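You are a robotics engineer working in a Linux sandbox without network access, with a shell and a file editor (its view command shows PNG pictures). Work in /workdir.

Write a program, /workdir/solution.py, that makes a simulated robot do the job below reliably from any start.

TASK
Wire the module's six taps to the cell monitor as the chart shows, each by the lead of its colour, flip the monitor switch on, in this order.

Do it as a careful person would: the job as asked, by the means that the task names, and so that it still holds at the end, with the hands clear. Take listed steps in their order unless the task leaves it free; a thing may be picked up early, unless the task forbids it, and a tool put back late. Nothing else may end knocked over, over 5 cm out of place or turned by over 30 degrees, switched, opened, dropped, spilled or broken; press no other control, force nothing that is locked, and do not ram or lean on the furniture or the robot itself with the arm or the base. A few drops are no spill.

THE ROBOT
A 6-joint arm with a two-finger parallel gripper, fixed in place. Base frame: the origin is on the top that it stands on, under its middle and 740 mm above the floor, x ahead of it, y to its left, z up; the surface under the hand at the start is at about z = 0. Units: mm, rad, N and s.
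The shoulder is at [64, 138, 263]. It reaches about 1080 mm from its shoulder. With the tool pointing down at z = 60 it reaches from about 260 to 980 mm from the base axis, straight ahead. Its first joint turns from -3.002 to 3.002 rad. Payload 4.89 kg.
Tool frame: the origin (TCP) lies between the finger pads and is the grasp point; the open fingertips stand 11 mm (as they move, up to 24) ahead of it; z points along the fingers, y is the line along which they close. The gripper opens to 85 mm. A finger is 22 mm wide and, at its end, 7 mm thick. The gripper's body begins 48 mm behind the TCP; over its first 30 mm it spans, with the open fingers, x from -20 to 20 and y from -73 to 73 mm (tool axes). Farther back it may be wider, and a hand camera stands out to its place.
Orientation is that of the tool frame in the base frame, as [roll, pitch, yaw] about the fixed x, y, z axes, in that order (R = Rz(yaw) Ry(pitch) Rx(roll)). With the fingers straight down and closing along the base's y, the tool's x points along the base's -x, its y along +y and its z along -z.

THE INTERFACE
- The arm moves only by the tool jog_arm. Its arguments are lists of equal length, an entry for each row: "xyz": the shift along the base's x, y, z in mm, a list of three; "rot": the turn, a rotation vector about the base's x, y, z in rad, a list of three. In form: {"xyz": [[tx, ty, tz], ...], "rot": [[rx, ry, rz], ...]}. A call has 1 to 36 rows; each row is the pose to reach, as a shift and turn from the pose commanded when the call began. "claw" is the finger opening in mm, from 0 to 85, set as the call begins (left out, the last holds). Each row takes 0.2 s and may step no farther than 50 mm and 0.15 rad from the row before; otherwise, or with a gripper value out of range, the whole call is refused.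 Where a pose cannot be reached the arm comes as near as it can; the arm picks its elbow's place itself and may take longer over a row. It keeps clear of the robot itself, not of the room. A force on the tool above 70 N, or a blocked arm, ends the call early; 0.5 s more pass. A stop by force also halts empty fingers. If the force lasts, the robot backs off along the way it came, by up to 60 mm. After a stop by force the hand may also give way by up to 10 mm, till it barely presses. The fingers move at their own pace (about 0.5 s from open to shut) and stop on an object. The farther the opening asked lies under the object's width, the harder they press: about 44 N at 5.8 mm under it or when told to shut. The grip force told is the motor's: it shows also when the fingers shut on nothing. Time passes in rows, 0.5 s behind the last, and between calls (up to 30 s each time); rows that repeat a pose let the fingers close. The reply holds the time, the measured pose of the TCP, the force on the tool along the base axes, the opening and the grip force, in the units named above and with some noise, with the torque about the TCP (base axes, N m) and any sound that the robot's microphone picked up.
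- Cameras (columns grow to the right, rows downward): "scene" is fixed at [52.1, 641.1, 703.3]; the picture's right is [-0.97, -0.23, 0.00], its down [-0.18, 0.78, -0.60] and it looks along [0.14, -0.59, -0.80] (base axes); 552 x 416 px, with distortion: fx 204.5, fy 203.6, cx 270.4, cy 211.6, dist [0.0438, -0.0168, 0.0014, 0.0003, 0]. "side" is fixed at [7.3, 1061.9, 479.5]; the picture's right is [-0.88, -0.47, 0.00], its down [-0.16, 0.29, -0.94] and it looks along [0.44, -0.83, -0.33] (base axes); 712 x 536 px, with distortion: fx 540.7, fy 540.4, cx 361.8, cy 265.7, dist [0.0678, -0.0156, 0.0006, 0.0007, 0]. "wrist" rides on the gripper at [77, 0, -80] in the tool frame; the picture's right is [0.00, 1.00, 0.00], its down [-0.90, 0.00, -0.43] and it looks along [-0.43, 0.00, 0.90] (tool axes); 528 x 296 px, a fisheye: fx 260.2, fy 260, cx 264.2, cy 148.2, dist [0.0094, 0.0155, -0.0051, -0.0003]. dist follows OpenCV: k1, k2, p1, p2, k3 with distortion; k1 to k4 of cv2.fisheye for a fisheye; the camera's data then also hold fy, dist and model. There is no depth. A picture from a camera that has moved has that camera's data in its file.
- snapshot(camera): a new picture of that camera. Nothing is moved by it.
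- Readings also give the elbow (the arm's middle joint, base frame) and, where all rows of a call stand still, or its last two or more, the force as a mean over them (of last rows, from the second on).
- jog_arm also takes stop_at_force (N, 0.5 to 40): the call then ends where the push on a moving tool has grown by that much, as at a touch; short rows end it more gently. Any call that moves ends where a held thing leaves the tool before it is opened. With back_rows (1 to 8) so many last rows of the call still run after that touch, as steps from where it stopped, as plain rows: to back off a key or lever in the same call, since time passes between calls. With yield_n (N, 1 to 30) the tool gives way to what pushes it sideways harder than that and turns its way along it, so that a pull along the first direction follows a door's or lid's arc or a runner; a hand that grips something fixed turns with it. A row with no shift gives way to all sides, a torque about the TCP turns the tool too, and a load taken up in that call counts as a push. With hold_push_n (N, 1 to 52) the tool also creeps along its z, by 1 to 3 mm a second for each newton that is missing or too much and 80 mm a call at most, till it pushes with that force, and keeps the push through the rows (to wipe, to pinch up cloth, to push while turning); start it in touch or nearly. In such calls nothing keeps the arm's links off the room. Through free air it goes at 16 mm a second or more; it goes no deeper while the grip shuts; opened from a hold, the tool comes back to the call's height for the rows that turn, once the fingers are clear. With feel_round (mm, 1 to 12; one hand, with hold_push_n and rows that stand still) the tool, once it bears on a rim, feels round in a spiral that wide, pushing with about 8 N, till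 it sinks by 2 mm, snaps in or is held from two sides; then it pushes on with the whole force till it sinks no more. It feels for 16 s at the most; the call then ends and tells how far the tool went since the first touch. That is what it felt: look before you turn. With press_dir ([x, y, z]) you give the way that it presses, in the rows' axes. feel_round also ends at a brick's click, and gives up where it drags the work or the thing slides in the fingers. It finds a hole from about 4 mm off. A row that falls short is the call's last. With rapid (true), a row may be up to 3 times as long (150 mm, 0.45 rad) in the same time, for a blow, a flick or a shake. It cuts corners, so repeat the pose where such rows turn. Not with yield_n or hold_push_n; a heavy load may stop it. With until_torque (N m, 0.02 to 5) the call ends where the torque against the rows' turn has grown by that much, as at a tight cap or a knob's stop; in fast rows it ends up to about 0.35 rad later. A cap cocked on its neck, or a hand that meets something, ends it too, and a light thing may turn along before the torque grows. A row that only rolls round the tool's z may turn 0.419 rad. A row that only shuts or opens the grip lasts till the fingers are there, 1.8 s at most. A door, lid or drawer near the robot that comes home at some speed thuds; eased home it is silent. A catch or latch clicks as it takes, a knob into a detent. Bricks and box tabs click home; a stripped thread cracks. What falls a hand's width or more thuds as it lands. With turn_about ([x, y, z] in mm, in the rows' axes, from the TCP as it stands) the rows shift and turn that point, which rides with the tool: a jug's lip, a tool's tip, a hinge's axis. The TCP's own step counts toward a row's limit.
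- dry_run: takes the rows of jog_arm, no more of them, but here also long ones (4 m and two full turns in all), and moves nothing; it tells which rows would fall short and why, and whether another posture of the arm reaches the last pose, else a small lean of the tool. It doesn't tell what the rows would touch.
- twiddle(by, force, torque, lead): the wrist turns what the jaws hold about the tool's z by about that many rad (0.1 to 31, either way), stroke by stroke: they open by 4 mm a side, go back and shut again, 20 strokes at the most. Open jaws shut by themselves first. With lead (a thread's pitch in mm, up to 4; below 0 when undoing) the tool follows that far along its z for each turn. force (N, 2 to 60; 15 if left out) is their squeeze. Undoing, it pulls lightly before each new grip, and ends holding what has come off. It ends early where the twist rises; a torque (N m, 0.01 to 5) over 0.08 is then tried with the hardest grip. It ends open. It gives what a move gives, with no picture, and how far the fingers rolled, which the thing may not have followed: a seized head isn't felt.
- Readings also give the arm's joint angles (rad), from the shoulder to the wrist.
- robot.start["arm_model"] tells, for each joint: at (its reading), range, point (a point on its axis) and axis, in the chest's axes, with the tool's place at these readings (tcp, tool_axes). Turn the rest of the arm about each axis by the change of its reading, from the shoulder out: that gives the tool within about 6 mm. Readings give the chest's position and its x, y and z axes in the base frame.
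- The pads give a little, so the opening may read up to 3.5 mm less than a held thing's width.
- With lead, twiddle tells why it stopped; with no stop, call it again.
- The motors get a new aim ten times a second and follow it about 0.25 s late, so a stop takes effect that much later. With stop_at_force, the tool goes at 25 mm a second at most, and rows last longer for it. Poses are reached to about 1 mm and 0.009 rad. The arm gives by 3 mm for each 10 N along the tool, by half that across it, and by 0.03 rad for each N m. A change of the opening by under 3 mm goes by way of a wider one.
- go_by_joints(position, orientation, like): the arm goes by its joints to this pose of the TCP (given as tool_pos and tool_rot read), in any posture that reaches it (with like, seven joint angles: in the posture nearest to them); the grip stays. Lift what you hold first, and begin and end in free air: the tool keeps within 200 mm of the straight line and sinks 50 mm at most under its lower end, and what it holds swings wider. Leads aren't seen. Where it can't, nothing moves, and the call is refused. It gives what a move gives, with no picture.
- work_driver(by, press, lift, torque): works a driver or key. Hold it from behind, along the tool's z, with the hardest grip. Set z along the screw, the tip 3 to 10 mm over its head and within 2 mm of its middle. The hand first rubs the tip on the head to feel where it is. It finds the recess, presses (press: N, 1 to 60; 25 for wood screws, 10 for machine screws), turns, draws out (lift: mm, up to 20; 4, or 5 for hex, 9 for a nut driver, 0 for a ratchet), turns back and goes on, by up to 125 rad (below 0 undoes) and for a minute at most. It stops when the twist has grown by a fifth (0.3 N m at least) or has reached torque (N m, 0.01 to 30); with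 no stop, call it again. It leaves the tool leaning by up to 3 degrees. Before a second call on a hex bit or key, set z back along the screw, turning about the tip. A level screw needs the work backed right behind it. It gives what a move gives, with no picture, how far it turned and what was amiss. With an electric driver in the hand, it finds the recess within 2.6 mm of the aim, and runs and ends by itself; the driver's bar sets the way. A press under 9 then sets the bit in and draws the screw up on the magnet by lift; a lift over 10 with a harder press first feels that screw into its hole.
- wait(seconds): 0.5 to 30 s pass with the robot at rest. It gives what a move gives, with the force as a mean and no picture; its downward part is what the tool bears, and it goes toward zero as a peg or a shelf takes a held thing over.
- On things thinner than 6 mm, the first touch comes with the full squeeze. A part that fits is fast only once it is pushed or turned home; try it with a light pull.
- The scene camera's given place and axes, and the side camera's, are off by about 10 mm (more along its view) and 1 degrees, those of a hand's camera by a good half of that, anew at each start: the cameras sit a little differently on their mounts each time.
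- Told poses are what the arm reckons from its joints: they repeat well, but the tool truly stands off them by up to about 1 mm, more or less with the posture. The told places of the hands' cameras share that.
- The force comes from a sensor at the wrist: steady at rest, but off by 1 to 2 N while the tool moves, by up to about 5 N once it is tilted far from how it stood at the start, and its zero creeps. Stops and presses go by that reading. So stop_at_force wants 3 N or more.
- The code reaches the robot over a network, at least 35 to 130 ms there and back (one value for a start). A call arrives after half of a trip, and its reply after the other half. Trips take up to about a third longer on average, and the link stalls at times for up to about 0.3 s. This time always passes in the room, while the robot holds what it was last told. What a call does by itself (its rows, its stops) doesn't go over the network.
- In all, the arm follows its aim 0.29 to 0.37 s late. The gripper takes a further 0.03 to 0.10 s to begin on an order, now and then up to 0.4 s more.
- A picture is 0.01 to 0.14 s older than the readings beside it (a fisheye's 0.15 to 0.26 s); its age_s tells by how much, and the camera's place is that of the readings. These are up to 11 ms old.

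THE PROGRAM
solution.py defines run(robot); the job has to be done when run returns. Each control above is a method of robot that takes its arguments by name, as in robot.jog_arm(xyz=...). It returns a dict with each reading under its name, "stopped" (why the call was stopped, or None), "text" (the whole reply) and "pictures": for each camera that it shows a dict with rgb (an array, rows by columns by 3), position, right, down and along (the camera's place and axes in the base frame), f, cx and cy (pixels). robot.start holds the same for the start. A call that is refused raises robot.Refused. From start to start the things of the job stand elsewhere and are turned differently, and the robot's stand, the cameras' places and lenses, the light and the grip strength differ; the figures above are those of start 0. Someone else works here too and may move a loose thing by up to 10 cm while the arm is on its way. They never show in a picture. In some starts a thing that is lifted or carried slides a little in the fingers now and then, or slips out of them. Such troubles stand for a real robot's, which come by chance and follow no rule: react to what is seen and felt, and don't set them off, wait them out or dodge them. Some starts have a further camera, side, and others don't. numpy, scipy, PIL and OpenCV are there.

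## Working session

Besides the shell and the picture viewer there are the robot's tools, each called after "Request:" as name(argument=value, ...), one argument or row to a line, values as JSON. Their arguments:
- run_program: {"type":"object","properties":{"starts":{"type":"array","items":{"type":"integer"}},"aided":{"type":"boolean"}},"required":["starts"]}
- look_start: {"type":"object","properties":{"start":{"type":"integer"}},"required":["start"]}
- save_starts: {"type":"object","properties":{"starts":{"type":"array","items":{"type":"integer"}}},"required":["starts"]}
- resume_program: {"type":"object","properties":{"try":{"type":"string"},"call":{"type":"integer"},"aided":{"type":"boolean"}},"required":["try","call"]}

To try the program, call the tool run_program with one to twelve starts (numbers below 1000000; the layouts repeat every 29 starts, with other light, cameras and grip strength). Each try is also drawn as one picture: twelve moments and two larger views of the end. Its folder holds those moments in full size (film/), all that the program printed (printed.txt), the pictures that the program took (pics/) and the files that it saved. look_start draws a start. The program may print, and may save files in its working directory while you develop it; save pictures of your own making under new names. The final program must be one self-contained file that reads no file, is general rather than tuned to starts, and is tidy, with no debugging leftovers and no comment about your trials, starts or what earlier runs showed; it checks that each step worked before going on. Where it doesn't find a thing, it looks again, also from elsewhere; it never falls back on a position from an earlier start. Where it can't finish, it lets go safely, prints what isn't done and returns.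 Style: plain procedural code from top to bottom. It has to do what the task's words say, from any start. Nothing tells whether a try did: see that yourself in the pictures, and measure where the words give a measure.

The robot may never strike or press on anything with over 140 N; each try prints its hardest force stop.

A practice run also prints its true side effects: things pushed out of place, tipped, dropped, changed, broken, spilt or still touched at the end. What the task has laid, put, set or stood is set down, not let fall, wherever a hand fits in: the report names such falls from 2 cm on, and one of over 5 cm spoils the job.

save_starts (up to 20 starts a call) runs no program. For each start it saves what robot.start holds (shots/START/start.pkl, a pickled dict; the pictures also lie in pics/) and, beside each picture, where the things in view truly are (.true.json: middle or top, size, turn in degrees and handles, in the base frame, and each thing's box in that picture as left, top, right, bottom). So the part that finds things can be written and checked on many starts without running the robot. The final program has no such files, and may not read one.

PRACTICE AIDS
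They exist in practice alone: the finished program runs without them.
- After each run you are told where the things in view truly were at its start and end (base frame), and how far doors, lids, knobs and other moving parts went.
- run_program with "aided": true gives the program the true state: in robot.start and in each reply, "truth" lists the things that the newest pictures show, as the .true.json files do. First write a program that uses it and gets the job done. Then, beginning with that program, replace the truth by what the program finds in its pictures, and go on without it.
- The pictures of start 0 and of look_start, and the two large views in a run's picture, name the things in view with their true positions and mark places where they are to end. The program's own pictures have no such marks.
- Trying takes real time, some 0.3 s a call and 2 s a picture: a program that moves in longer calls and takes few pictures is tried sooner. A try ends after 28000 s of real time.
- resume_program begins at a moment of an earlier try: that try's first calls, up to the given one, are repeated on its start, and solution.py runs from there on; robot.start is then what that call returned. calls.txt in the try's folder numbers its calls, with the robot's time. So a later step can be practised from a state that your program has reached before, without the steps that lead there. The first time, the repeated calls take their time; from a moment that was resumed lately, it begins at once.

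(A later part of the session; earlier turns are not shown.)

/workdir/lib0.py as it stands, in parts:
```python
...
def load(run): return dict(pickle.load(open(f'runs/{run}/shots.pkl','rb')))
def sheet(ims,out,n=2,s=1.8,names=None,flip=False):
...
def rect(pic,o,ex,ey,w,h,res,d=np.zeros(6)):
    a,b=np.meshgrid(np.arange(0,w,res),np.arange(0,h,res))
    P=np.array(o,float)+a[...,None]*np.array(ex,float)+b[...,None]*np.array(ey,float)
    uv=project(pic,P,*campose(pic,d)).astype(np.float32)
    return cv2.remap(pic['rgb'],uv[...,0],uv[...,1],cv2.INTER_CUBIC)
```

```bash
cd /workdir; cat runs/008_start0/printed.txt | cut -c1-900 | sed 's/chest position.*1.0\]\]//'
```

```text
-> [300. 100. 200.] err [-0.2 -0.3  0.3] [-0.41 -0.    0.41] F [-0.01, -0.17, -0.11] T [0.03, 0.0, 0.0] gap 11.6 0.0  
85 -15 0 contact at -17.39302585709562 [-0.7, 0.1, -0.1] [-0.04, -0.04, 0.0]
51 -24 0 contact at -19.365305090377316 [-0.6, 0.3, -1.0] [-0.1, -0.07, 0.03]
17 33 0 contact at -30.620764615460974 [-0.5, -0.9, 1.6] [-0.02, -0.03, -0.05]
-17 26 0 contact at -31.688893537961295 [0.1, -0.5, 1.5] [-0.01, 0.03, -0.01]
-51 19 0 contact at -25.650063979421443 [-0.1, -0.8, 1.3] [0.04, 0.0, 0.0]
-85 13 0 contact at -18.316555986254922 [-0.3, -0.1, 0.8] [0.0, 0.0, -0.01]
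-85 30 0 contact at -17.753584706120314 [-0.4, -0.7, 1.7] [-0.04, 0.0, 0.0]
267 0 0 contact at -13.755994814886229 [-0.6, -0.3, -0.5] [0.03, -0.06, 0.0]
267 -20 0 contact at -14.921032981737461 [-0.9, 0.2, -1.0] [-0.1, -0.08, 0.02]
267 0 10 contact at -11.85660226492364 [0.0, -0.3, 0.3] [0.03, 0.12, -0.01]
267 0 -5 contact at -16.909771278938734 [-0.9, -0.1, 0.2] [-0.02, -0.07, -0.01]
-> [220.  435.   33.5] err [ 0.1 -0.4 -0.3] [-0.   -1.59 -3.8 ] F [-0.07, -0.3, 0.6] T [0.01, -0.07, 0.01] gap 23.6 0.0  
-> [220.  435.   33.5] err [ 0.1 -0.4 -0.4] [-0.   -1.59 -3.8 ] F [-0.2, -0.26, 0.56] T [0.03, -0.04, 0.01] gap 11.2 43.7  
OFF [0, 0]
-> [306.76 335.98  69.5 ] err [-0.26 -0.08 -0.1 ] [ 0.62  2.99 -0.09] F [0.1, -0.09, 0.12] T [0.04, -0.02, 0.0] gap 11.6 44.0  
SNAP pre[0, 0] [('black plug', [316.0, 335.0, 50.0], -91.0, 90), ('black plug', [272.0, 423.0, 14.0], -135.0, 90)]
time_s: 127.8; tool_pos: [324.9, 335.2, 70.3]; tool_rot: [-3.135, -0.049, 3.135]; contact_force: [-2.0, -0.6, -0.4]; mean force: [-6.23, -0.71, 0.92]; ft_torque: [0.08, -0.11, 0.0]; finger_gap: 11.6; finger_force: 43.6;  : [170.9, 79.0, 666.2]; joints allow a turn about the tool's z of: [2.443, -3.491]; the tool went since the first touch: [7.0, -0.2, 1.2]; ; heard: snap; stopped in row 3: it sank and bears again, or is held from two sides; the commanded pose is now the measured one
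SNAP in[0, 0] [('black plug', [334.0, 335.0, 51.0], -91.0, 88), ('black plug', [272.0, 423.0, 14.0], -135.0, 90)]
-> [302.9  335.43  70.3 ] err [ 0.7   0.07 -0.4 ] [-2.    0.02 -1.9 ] F [0.14, -0.47, 0.14] T [0.05, 0.06, -0.01] gap 11.2 43.9  ['heard: pop']
OFF [2.5, 0]
-> [306.79 338.48  69.5 ] err [0.01 0.12 0.3 ] [-4.62 -2.96  1.9 ] F [-0.12, -0.07, 0.0] T [0.07, -0.04, 0.0] gap 11.2 43.6  
SNAP pre[2.5, 0] [('black plug', [317.0, 338.0, 51.0], -91.0, 91), ('black plug', [272.0, 423.0, 14.0], -134.0, 90)]
time_s: 136.6; tool_pos: [325.3, 335.8, 70.1]; tool_rot: [-3.121, -0.037, 3.122]; contact_force: [-1.5, -0.4, -0.1]; mean force: [-6.94, -0.6, 0.75]; ft_torque: [0.01, -0.06, -0.02]; finger_gap: 11.2; finger_force: 43.8;  : [171.2, 82.0, 664.9]; joints allow a turn about the tool's z of: [2.443, -3.665]; the tool went since the first touch: [14.1, -2.6, 0.2]; ; heard: snap; stopped in row 3: it sank and bears again, or is held from two sides; the commanded pose is now the measured one
SNAP in[2.5, 0] [('black plug', [334.0, 335.0, 50.0], -91.0, 89), ('black plug', [273.0, 423.0, 14.0], -134.0, 90)]
-> [303.3  336.03  70.1 ] err [-0.1   0.57  0.3 ] [-2.    0.04  2.07] F [0.03, -0.25, -0.22] T [0.08, 0.0, -0.02] gap 11.2 44.2  ['heard: pop']
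OFF [-2.5, 0]
-> [306.74 333.48  69.5 ] err [-0.14  0.12  0.9 ] [-5.54  5.05  1.92] F [0.22, 0.03, 0.19] T [0.0, -0.01, -0.01] gap 11.2 43.9  
SNAP pre[-2.5, 0] [('black plug', [316.0, 333.0, 51.0], -91.0, 91), ('black plug', [273.0, 423.0, 14.0], -134.0, 90)]
time_s: 144.9; tool_pos: [325.2, 334.6, 70.3]; tool_rot: [3.123, -0.049, 3.14]; contact_force: [-1.9, 0.3, -0.5]; mean force: [-6.39, 0.83, 0.45]; ft_torque: [0.0, -0.06, -0.01]; finger_gap: 11.2; finger_force: 44.0;  : [171.1, 77.1, 666.0]; joints allow a turn about the tool's z of: [2.443, -3.491]; the tool went since the first touch: [13.4, 0.6, 0.7]; ; heard: snap; stopped in row 3: it sank and bears again, or is held from two sides; the commanded pose is now the measured one
SNAP in[-2.5, 0] [('black plug', [334.0, 334.0, 51.0], -91.0, 88), ('black plug', [273.0, 423.0, 14.0], -134.0, 90)]
-> [303.2  334.83  70.3 ] err [ 0.6  -0.03 -0.3 ] [ 1.    2.   -0.05] F [0.03, -0.05, -0.09] T [0.02, -0.05, -0.01] gap 11.2 44.4  ['heard: pop']
OFF [0, 2.5]
-> [306.76 335.98  72.  ] err [ 0.34 -0.18 -0.1 ] [ 1.57 -2.02 -0.09] F [0.16, -0.28, 0.14] T [0.04, 0.03, -0.01] gap 11.2 43.4  
SNAP pre[0, 2.5] [('black plug', [317.0, 335.0, 53.0], -91.0, 91), ('black plug', [273.0, 423.0, 14.0], -134.0, 90)]
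time_s: 154.2; tool_pos: [325.6, 335.4, 70.2]; tool_rot: [-3.137, -0.056, 3.133]; contact_force: [-1.6, 0.0, -0.2]; mean force: [-7.01, -0.14, 0.63]; ft_torque: [0.05, -0.05, 0.01]; finger_gap: 11.2; finger_force: 44.4;  : [171.0, 79.0, 665.9]; joints allow a turn about the tool's z of: [2.443, -3.491]; the tool went since the first touch: [14.4, -0.7, -1.6]; ; heard: snap; stopped in row 3: it sank and bears again, or is held from two sides; the commanded pose is now the measured one
SNAP in[0, 2.5] [('black plug', [334.0, 335.0, 51.0], -91.0, 88), ('black plug', [273.0, 423.0, 14.0], -134.0, 90)]
-> [303.6  335.63  70.2 ] err [-0.5  -0.13 -0.2 ] [0.01 1.   0.  ] F [0.2, -0.38, 0.06] T [0.05, 0.0, -0.01] gap 11.2 43.7  ['heard: pop']
OFF [0, -2.5]
-> [306.76 335.98  67.  ] err [ 0.04 -0.48 -0.1 ] [-0.56  3.01  1.91] F [-0.04, -0.2, 0.31] T [0.1, 0.02, -0.01] gap 11.2 43.9  
SNAP pre[0, -2.5] [('black plug', [317.0, 335.0, 48.0], -91.0, 91), ('black plug', [273.0, 423.0, 14.0], -134.0, 90)]
time_s: 163.0; tool_pos: [325.4, 335.2, 69.7]; tool_rot: [3.138, -0.047, 3.131]; contact_force: [-0.8, 0.4, 0.2]; mean force: [-6.84, -0.26, 1.59]; ft_torque: [0.02, -0.01, 0.0]; finger_gap: 11.2; finger_force: 44.4;  : [171.9, 79.1, 664.9]; joints allow a turn about the tool's z of: [2.443, -3.491]; the tool went since the first touch: [14.1, -0.5, 2.7]; ; heard: snap; stopped in row 3: it sank and bears again, or is held from two sides; the commanded pose is now the measured one
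SNAP in[0, -2.5] [('black plug', [334.0, 335.0, 50.0], -91.0, 89), ('black plug', [273.0, 423.0, 14.0], -134.0, 90)]
-> [303.4  335.43  69.7 ] err [-0.2  -0.33 -0.5 ] [0. 0. 0.] F [0.21, -0.47, -0.03] T [0.05, 0.02, -0.01] gap 11.2 43.8  ['heard: pop']
```

```bash
cd /workdir; python3 -c "
from lib0 import *
ims=[]
for s,c in ((1,'side'),(9,'side'),(0,'side'),(3,'side'),(10,'scene'),(21,'scene'),(4,'scene'),(23,'scene')):
    d=pickle.load(open(f'shots/{s}/start.pkl','rb'));p=d['pictures'][c];t=np.array(d['tool_pos'])
    v=t-p['position'];v[2]=0;v/=np.linalg.norm(v);r=np.cross(v,[0,0,1])
    im=rect(p,t-r*130+[0,0,200],r,[0,0,-1],260,240,.6)
    im=(255*(im/255.)**.5).astype(np.uint8)
    for z in (0,48,78,138): cv2.line(im,(0,int((200-z)/.6)),(20,int((200-z)/.6)),(255,255,0))
    cv2.putText(im,str(v.round(2)),(30,20),0,.5,(255,255,0))
    ims.append(im)
sheet(ims,'pics/a.png',n=4,s=1)"
```

```text
(no output)
```

View /workdir/pics/a.png

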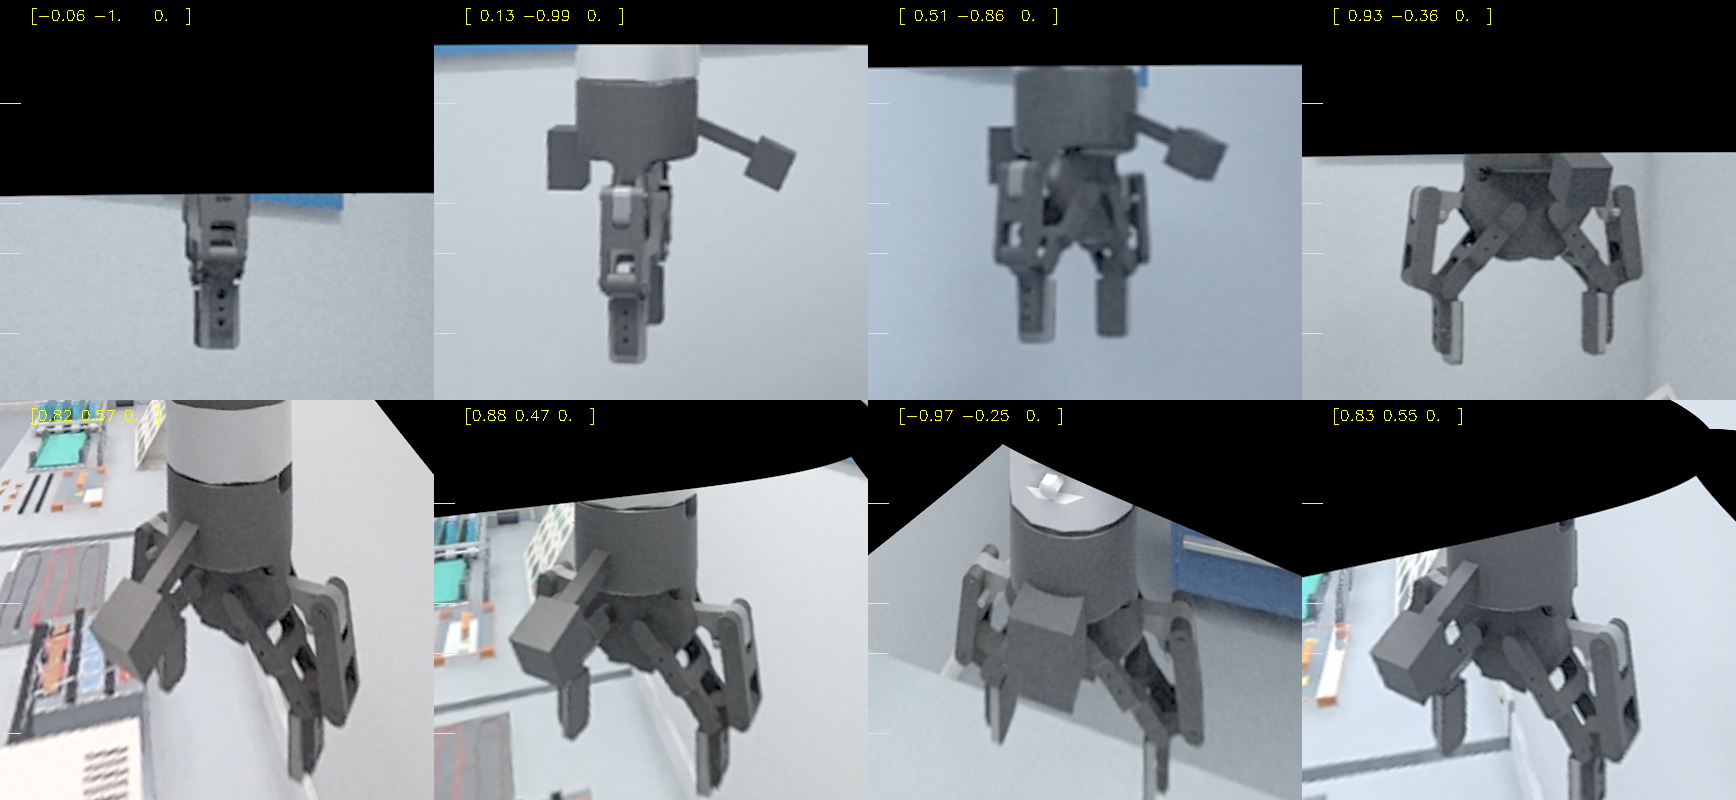

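```bash
cd /workdir && ls -la && cat lib0.py kin.py exp_head.py
```

```text
total 152
drwxr-xr-x  6 agent agent  4096 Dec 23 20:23 .
drwxr-xr-x 22 root  root   4096 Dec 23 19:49 ..
-rw-r--r--  1 agent agent 75011 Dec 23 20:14 bound.pkl
-rw-r--r--  1 agent agent   484 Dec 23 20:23 c1.py
-rw-r--r--  1 agent agent   176 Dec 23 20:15 d5.npy
-rw-r--r--  1 agent agent  1787 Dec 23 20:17 exp_head.py
-rw-r--r--  1 agent agent   974 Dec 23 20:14 fit2.py
-rw-r--r--  1 agent agent  1082 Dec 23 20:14 fitdry.py
-rw-r--r--  1 agent agent  1507 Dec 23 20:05 geo.py
-rw-r--r--  1 agent agent  2462 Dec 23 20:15 geo2.py
-rw-r--r--  1 agent agent  1413 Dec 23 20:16 geo3.py
-rw-r--r--  1 agent agent  1558 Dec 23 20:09 kin.py
-rw-r--r--  1 agent agent  1687 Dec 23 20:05 lib0.py
-rw-r--r--  1 agent agent   577 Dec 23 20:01 mont.py
drwxr-xr-x  2 agent agent  4096 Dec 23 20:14 pics
drwxr-xr-x  8 agent agent  4096 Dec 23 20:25 runs
drwxr-xr-x 31 agent agent  4096 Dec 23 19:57 shots
-rw-r--r--  1 agent agent  3353 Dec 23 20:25 solution.py
drwxr-xr-x  3 agent agent  4096 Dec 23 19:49 start0
-rw-r--r--  1 agent agent   722 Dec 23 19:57 tab.py
import pickle,numpy as np,cv2
from PIL import Image,ImageDraw
def load(run): return dict(pickle.load(open(f'runs/{run}/shots.pkl','rb')))
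def sheet(ims,out,n=2,s=1.8,names=None,flip=False):
    H,W=ims[0].shape[:2];W=int(W*s);H=int(H*s)
    m=Image.new('RGB',(W*n,H*((len(ims)+n-1)//n)))
    for k,i in enumerate(ims):
        if flip: i=i[::-1,::-1]
        i=Image.fromarray(np.ascontiguousarray(i)).resize((W,H),Image.BICUBIC)
        if names: ImageDraw.Draw(i).text((3,3),str(names[k]),fill=(255,255,0))
        m.paste(i,((k%n)*W,(k//n)*H))
    m.save(out)
from scipy.spatial.transform import Rotation as Rot
def project(pic,P,pos=None,Rc=None):
    P=np.asarray(P,float)
    if pos is None: pos=pic['position']; Rc=np.array([pic['right'],pic['down'],pic['along']]).T
    c=(P-pos)@Rc; x,y,z=c[...,0],c[...,1],c[...,2]; k=pic['dist']
    if pic['model']=='fisheye':
        r=np.hypot(x,y)+1e-9; t=np.arctan2(r,z); t2=t*t
        s=t*(1+t2*(k[0]+t2*(k[1]+t2*(k[2]+t2*k[3]))))/r; u,v=x*s,y*s
    else:
        x,y=x/z,y/z; r2=x*x+y*y; s=1+r2*(k[0]+r2*(k[1]+r2*k[4]))
        u=x*s+2*k[2]*x*y+k[3]*(r2+2*x*x); v=y*s+k[2]*(r2+2*y*y)+2*k[3]*x*y
    return np.stack([pic['cx']+pic['f']*u,pic['cy']+pic['fy']*v],-1)
def campose(pic,d):
    Rc=np.array([pic['right'],pic['down'],pic['along']]).T
    return pic['position']+Rc@d[:3], Rc@Rot.from_rotvec(d[3:6]).as_matrix()
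def rect(pic,o,ex,ey,w,h,res,d=np.zeros(6)):
    a,b=np.meshgrid(np.arange(0,w,res),np.arange(0,h,res))
    P=np.array(o,float)+a[...,None]*np.array(ex,float)+b[...,None]*np.array(ey,float)
    uv=project(pic,P,*campose(pic,d)).astype(np.float32)
    return cv2.remap(pic['rgb'],uv[...,0],uv[...,1],cv2.INTER_CUBIC)
import numpy as np,pickle
from scipy.spatial.transform import Rotation as Rot
def zero_model(m):
    P=np.array(m['point'],float);A=np.array(m['axis'],float);q=np.array(m['at'])
    tcp=np.array(m['tcp'],float);T=np.array(m['tool_axes'],float).T
    for i in range(7):
        if not A[i].any(): continue
        R=Rot.from_rotvec(-q[i]*A[i]/np.linalg.norm(A[i])).as_matrix()
        P[i+1:]=(P[i+1:]-P[i])@R.T+P[i];A[i+1:]=A[i+1:]@R.T
        tcp=R@(tcp-P[i])+P[i];T=R@T
    return P,A,tcp,T
if __name__=='__main__':
  for s in (0,3,7,17):
    d=pickle.load(open(f'shots/{s}/start.pkl','rb'))
    P,A,t,T=zero_model(d['arm_model']);np.set_printoptions(suppress=True,precision=3,linewidth=200)
    print(np.c_[P,A],t,T.ravel(),d['arm_model']['range'])
def ik(p,R,s=1):
    z=R[:,2];W=p-242*z;dx=W[0]-60;r=np.hypot(dx,W[1])
    if r<135: return None
    q1=np.arctan2(W[1],dx)-np.arcsin(134/r)
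    e=np.array([np.cos(q1),np.sin(q1),0]);l=np.array([-e[1],e[0],0])
    q6=s*np.arccos(z@l);a=np.cross(l,z)/np.sin(q6);u=-a
    w1=W-100*u;rad=(w1-[60,0,0])@e;h=w1[2]-263;d=np.hypot(rad,h)
    c=(d*d-425**2-392**2)/(2*425*392)
    if abs(c)>1: return None
    q4=np.arccos(c);q2=np.arctan2(rad,h)-np.arctan2(392*np.sin(q4),425+392*c)
    phi=np.arctan2(-u[2],u@e);q5=q2+q4-phi
    q5=(q5+1.3)%(2*np.pi)-1.3
    q7=np.arctan2(R[:,0]@np.cross(z,a),R[:,0]@a)
    return np.array([q1,q2,0,q4,q5,q6,q7]),rad,h,W,e,l,u
def hand(yaw,pitch=0,roll=0):
    return (Rot.from_euler('z',yaw)*Rot.from_euler('x',roll)*Rot.from_euler('y',-pitch)).as_matrix()@np.diag([-1.,1,-1])
import numpy as np, pickle
from scipy.spatial.transform import Rotation as Rot
np.set_printoptions(suppress=True,precision=2,linewidth=200)
def hand(yaw,pitch=0,roll=0):
    return (Rot.from_euler('z',yaw)*Rot.from_euler('x',roll)*Rot.from_euler('y',-pitch)).as_matrix()@np.diag([-1.,1,-1])
st={};shots=[]
def meas(r): return np.array(r['tool_pos'],float),Rot.from_euler('xyz',r['tool_rot']).as_matrix()
def init(robot):
    st['robot']=robot;st['p'],st['R']=meas(robot.start)
def go(p,R=None,step=35,hold=2,quiet=False,**kw):
    p=np.array(p,float);R=st['R'] if R is None else R
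    d=p-st['p']; rv=Rot.from_matrix(R@st['R'].T).as_rotvec()
    n=int(max(1,np.ceil(np.linalg.norm(d)/step),np.ceil(np.linalg.norm(rv)/0.14)))
    f=np.r_[np.arange(1,n+1)/n,[1]*hold]
    r=st['robot'].jog_arm(xyz=[list(d*a) for a in f],rot=[list(rv*a) for a in f],**kw)
    st['p'],st['R']=p,R
    if 'out of reach' in r['text'] or r['stopped']: st['p'],st['R']=meas(r)
    mp,mR=meas(r)
    if not quiet: print('->',p,'err',mp-p,Rot.from_matrix(mR@R.T).as_rotvec()*1000,'F',r.get('mean force',r['contact_force']),'T',r['ft_torque'],'gap',r['finger_gap'],r['finger_force'],r['stopped'] or '',[l for l in r['text'].split('\n') if l.startswith(('heard','out of'))] or '')
    return r
def settle(p,R):
    r=go(p,R)
    for i in range(2):
        mp,mR=meas(r);r=go(st['p']+p-mp,R@mR.T@st['R'],quiet=True)
    mp,mR=meas(r);print('settled',mp-p,Rot.from_matrix(mR@R.T).as_rotvec()*1000)
    return r
def snap(tag,cam='wrist'):
    r=st['robot'].snapshot(camera=cam); shots.append((tag,r))
    print('SNAP',tag,[(t['name'],t['centre'],t.get('yaw'),t.get('tilt')) for t in r.get('truth',[]) if st.get('watch','~') in t['name'] and 'plug' in t['name']])
    pickle.dump(shots,open('shots.pkl','wb'));return r
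```

```bash
cd /workdir && cat geo2.py && cat solution.py && cat tab.py && ls runs runs/008_start0 runs/008_start0/pics shots/0 shots/0/pics
```

```text
from lib0 import *
from scipy.optimize import least_squares
from scipy.ndimage import map_coordinates
np.set_printoptions(suppress=True,precision=3,linewidth=200)
S={k:v['pictures']['wrist'] for k,v in load('005_start0').items()}
d=np.array([4.78,-4.43,-1.58,-.0185,-.0035,.0123])
Y=np.r_[85-34*np.arange(6),335-34*np.arange(6)]
P=np.c_[np.full(12,343.5),Y,np.full(12,52.)]
def sample(pic,Q,d):
    uv=project(pic,Q,*campose(pic,d)).astype(np.float32)
    sh=uv.shape[:-1];uv=uv.reshape(-1,sh[-1],2)
    return cv2.remap(pic['rgb'].astype(np.float32),uv[...,0],uv[...,1],cv2.INTER_CUBIC,borderValue=np.nan).reshape(sh+(3,))
def ring(pic,c,d):
    a=np.arange(48)*np.pi/24;u=np.c_[0*a,np.cos(a),np.sin(a)];rr=np.arange(6.5,14,.25)
    c=c.copy()
    for it in range(3):
        v=sample(pic,c+u[:,None]*rr[None,:,None],d)
        if not np.isfinite(v).all(): return None
        dv=np.median(v[:,:4].reshape(-1,3),0)-np.median(v[:,-4:].reshape(-1,3),0);n=np.linalg.norm(dv)
        if n<20: return None
        g=-np.gradient(cv2.GaussianBlur(v@dv/n/n,(5,1),1.5),axis=1);k=g[:,1:-1].argmax(1)+1;i=np.arange(48)
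        e=rr[k]+.25*np.clip(.5*(g[i,k-1]-g[i,k+1])/(g[i,k-1]-2*g[i,k]+g[i,k+1]-1e-9),-1,1)
        A=np.c_[u[:,1:],np.ones(48)];w=np.ones(48)
        for _ in range(5):
            x=np.linalg.lstsq(A*w[:,None],e*w,rcond=None)[0];r=e-A@x;w=1/(1+(r/.4)**2)
        c[1:]+=x[:2]
    if np.mean(abs(r)<.6)<.8: return None
    return project(pic,c,*campose(pic,d)),x[2],np.median(abs(r))
for it in range(2):
    O=[(k,i,o) for k in 'abcdefg' for i in range(12) if (o:=ring(S[k],P[i],d))]
    print(len(O),[(k,i,round(o[1],1)) for k,i,o in O] if it else '')
    def res(x):
        Q=x[6:].reshape(-1,3)
        return np.r_[np.concatenate([project(S[k],Q[i],*campose(S[k],x[:6]))-o[0] for k,i,o in O]),x[:3]/8*.2,x[3:6]/.015*.2]
    s=least_squares(res,np.r_[d,P.ravel()],loss='soft_l1',f_scale=.3);d=s.x[:6];P=s.x[6:].reshape(-1,3)
    print(d,np.std(s.fun))
print(P)
r=s.fun[:-6].reshape(-1,2)
for k in 'abcdefg': print(k,r[[o[0]==k for o in O]].mean(0),r[[o[0]==k for o in O]].std(0))
np.save('d5.npy',d)
ims=[rect(S['c'],[343.5,140,140],[0,-1,0],[0,0,-1],280,150,.3,d),rect(S['a'],[343.5,390,140],[0,-1,0],[0,0,-1],280,150,.3,d),
rect(S['h'],[520,140,126],[0,-1,0],[-1,0,0],280,190,.3,d),rect(S['over'],[520,390,95],[0,-1,0],[-1,0,0],280,190,.3,d)]
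Image.fromarray(np.vstack([np.hstack([ims[1],ims[0]]),np.hstack([ims[3],ims[2]])])).save('pics/a.png')
import numpy as np, pickle
from scipy.spatial.transform import Rotation as Rot
np.set_printoptions(suppress=True,precision=2,linewidth=200)
def hand(yaw,pitch=0,roll=0):
    return (Rot.from_euler('z',yaw)*Rot.from_euler('x',roll)*Rot.from_euler('y',-pitch)).as_matrix()@np.diag([-1.,1,-1])
st={};shots=[]
def meas(r): return np.array(r['tool_pos'],float),Rot.from_euler('xyz',r['tool_rot']).as_matrix()
def init(robot):
    st['robot']=robot;st['p'],st['R']=meas(robot.start)
def go(p,R=None,step=35,hold=2,quiet=False,**kw):
    p=np.array(p,float);R=st['R'] if R is None else R
    d=p-st['p']; rv=Rot.from_matrix(R@st['R'].T).as_rotvec()
    n=int(max(1,np.ceil(np.linalg.norm(d)/step),np.ceil(np.linalg.norm(rv)/0.14)))
    f=np.r_[np.arange(1,n+1)/n,[1]*hold]
    r=st['robot'].jog_arm(xyz=[list(d*a) for a in f],rot=[list(rv*a) for a in f],**kw)
    st['p'],st['R']=p,R
    if 'out of reach' in r['text'] or r['stopped']: st['p'],st['R']=meas(r)
    mp,mR=meas(r)
    if not quiet: print('->',p,'err',mp-p,Rot.from_matrix(mR@R.T).as_rotvec()*1000,'F',r.get('mean force',r['contact_force']),'T',r['ft_torque'],'gap',r['finger_gap'],r['finger_force'],r['stopped'] or '',[l for l in r['text'].split('\n') if l.startswith(('heard','out of'))] or '')
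    return r
def settle(p,R):
    r=go(p,R)
    for i in range(2):
        mp,mR=meas(r);r=go(st['p']+p-mp,R@mR.T@st['R'],quiet=True)
    mp,mR=meas(r);print('settled',mp-p,Rot.from_matrix(mR@R.T).as_rotvec()*1000)
    return r
def snap(tag,cam='wrist'):
    r=st['robot'].snapshot(camera=cam); shots.append((tag,r))
    print('SNAP',tag,[(t['name'],t['centre'],t.get('yaw'),t.get('tilt')) for t in r.get('truth',[]) if st.get('watch','~') in t['name'] and 'plug' in t['name']])
    pickle.dump(shots,open('shots.pkl','wb'));return r
def run(robot):
    init(robot);st['watch']='black'
    psi=-0.0105;n=np.array([np.cos(psi),np.sin(psi),0]);t=np.array([-n[1],n[0],0]);up=np.array([0,0,1.])
    O=np.array([342.25,0,50.])
    go([300,100,200],hand(0),claw=12)
    for y,roll,pitch in ((85,-15,0),(51,-24,0),(17,33,0),(-17,26,0),(-51,19,0),(-85,13,0),(-85,30,0),(267,0,0),(267,-20,0),(267,0,10),(267,0,-5)):
        R=hand(psi,np.radians(pitch),np.radians(roll));H=O+y*t-19*R[:,2]
        go(H-36*n+[0,0,110],R,quiet=True);r=go(H-36*n,quiet=True)
        if 'out of reach' in r['text']: print('short')
        r=go(H-8*n,step=2,stop_at_force=4,quiet=True)
        print(y,roll,pitch,'contact at',(meas(r)[0]-H)@n,r['contact_force'],r['ft_torque'])
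        go(H-36*n,quiet=True);go(H-36*n+[0,0,110],quiet=True)
    go([300,400,200],hand(0),claw=24,quiet=True)
    R=hand(-np.pi/2)
    go([220,435,70],R,quiet=True)
    go([220,435,33.5],step=8)
    go(st['p'],claw=0,hold=3)
    go(st['p']+[0,0,70],step=15,quiet=True)
    R=hand(psi)
    H=np.array([345.76,335.57,50.])+up*19.5-22*n
    go(H-30*n+[0,0,35],R,step=20,quiet=True)
    base=H-17*n
    for off in ([0,0],[2.5,0],[-2.5,0],[0,2.5],[0,-2.5]):
        print('OFF',off)
        o=off[0]*t+off[1]*up
        go(base+o,R);snap('pre%s'%off)
        r=robot.jog_arm(xyz=[[0,0,0]]*3,rot=[[0,0,0]]*3,hold_push_n=16,feel_round=4,press_dir=list(n))
        print(r['text'].split('joint angles')[0].replace('\n','; '),r['text'].split('elbow')[1].replace('\n','; ')[:700]);st['p'],st['R']=meas(r)
        snap('in%s'%off)
        go(st['p']-22*n,step=4)
import json,pickle,glob,numpy as np
names=set()
for s in range(29):
    d=pickle.load(open(f'shots/{s}/start.pkl','rb'))
    T={}
    for f in glob.glob(f'shots/{s}/pics/*.true.json'):
        for t in json.load(open(f))['things']:
            names.add(t['name'])
            T[(t['name'],tuple(t['centre']))]=t
    P=[t for (n,c),t in T.items() if 'plug' in n]
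    print(s,'tool',d['tool_pos'],d['tool_rot'],list(d['pictures']), 'J',d['joint angles'],'chest',d['chest position'])
    by={}
    for t in P: by.setdefault(t['name'][:-5],[]).append((t['centre'],t['yaw']))
    print('    ',' | '.join(f"{k} "+' '.join(f"{int(c[0])},{int(c[1])},{int(c[2])}" for c,y in v)+f" y{v[0][1]}" for k,v in by.items()))
print(names)
runs:
002_start1
004_start0
005_start0
006_start0
007_start0
008_start0

runs/008_start0:
calls.txt
film
film.png
pics
printed.txt
shots.pkl
solution.py

runs/008_start0/pics:
000_scene.json
000_scene.png
000_side.json
000_side.png
000_wrist.json
000_wrist.png
083_wrist.json
083_wrist.png
086_wrist.json
086_wrist.png
089_wrist.json
089_wrist.png
092_wrist.json
092_wrist.png
095_wrist.json
095_wrist.png
098_wrist.json
098_wrist.png
101_wrist.json
101_wrist.png
104_wrist.json
104_wrist.png
107_wrist.json
107_wrist.png
110_wrist.json
110_wrist.png

shots/0:
pics
start.pkl

shots/0/pics:
000_scene.json
000_scene.png
000_scene.true.json
000_side.json
000_side.png
000_side.true.json
000_wrist.json
000_wrist.png
000_wrist.true.json
```

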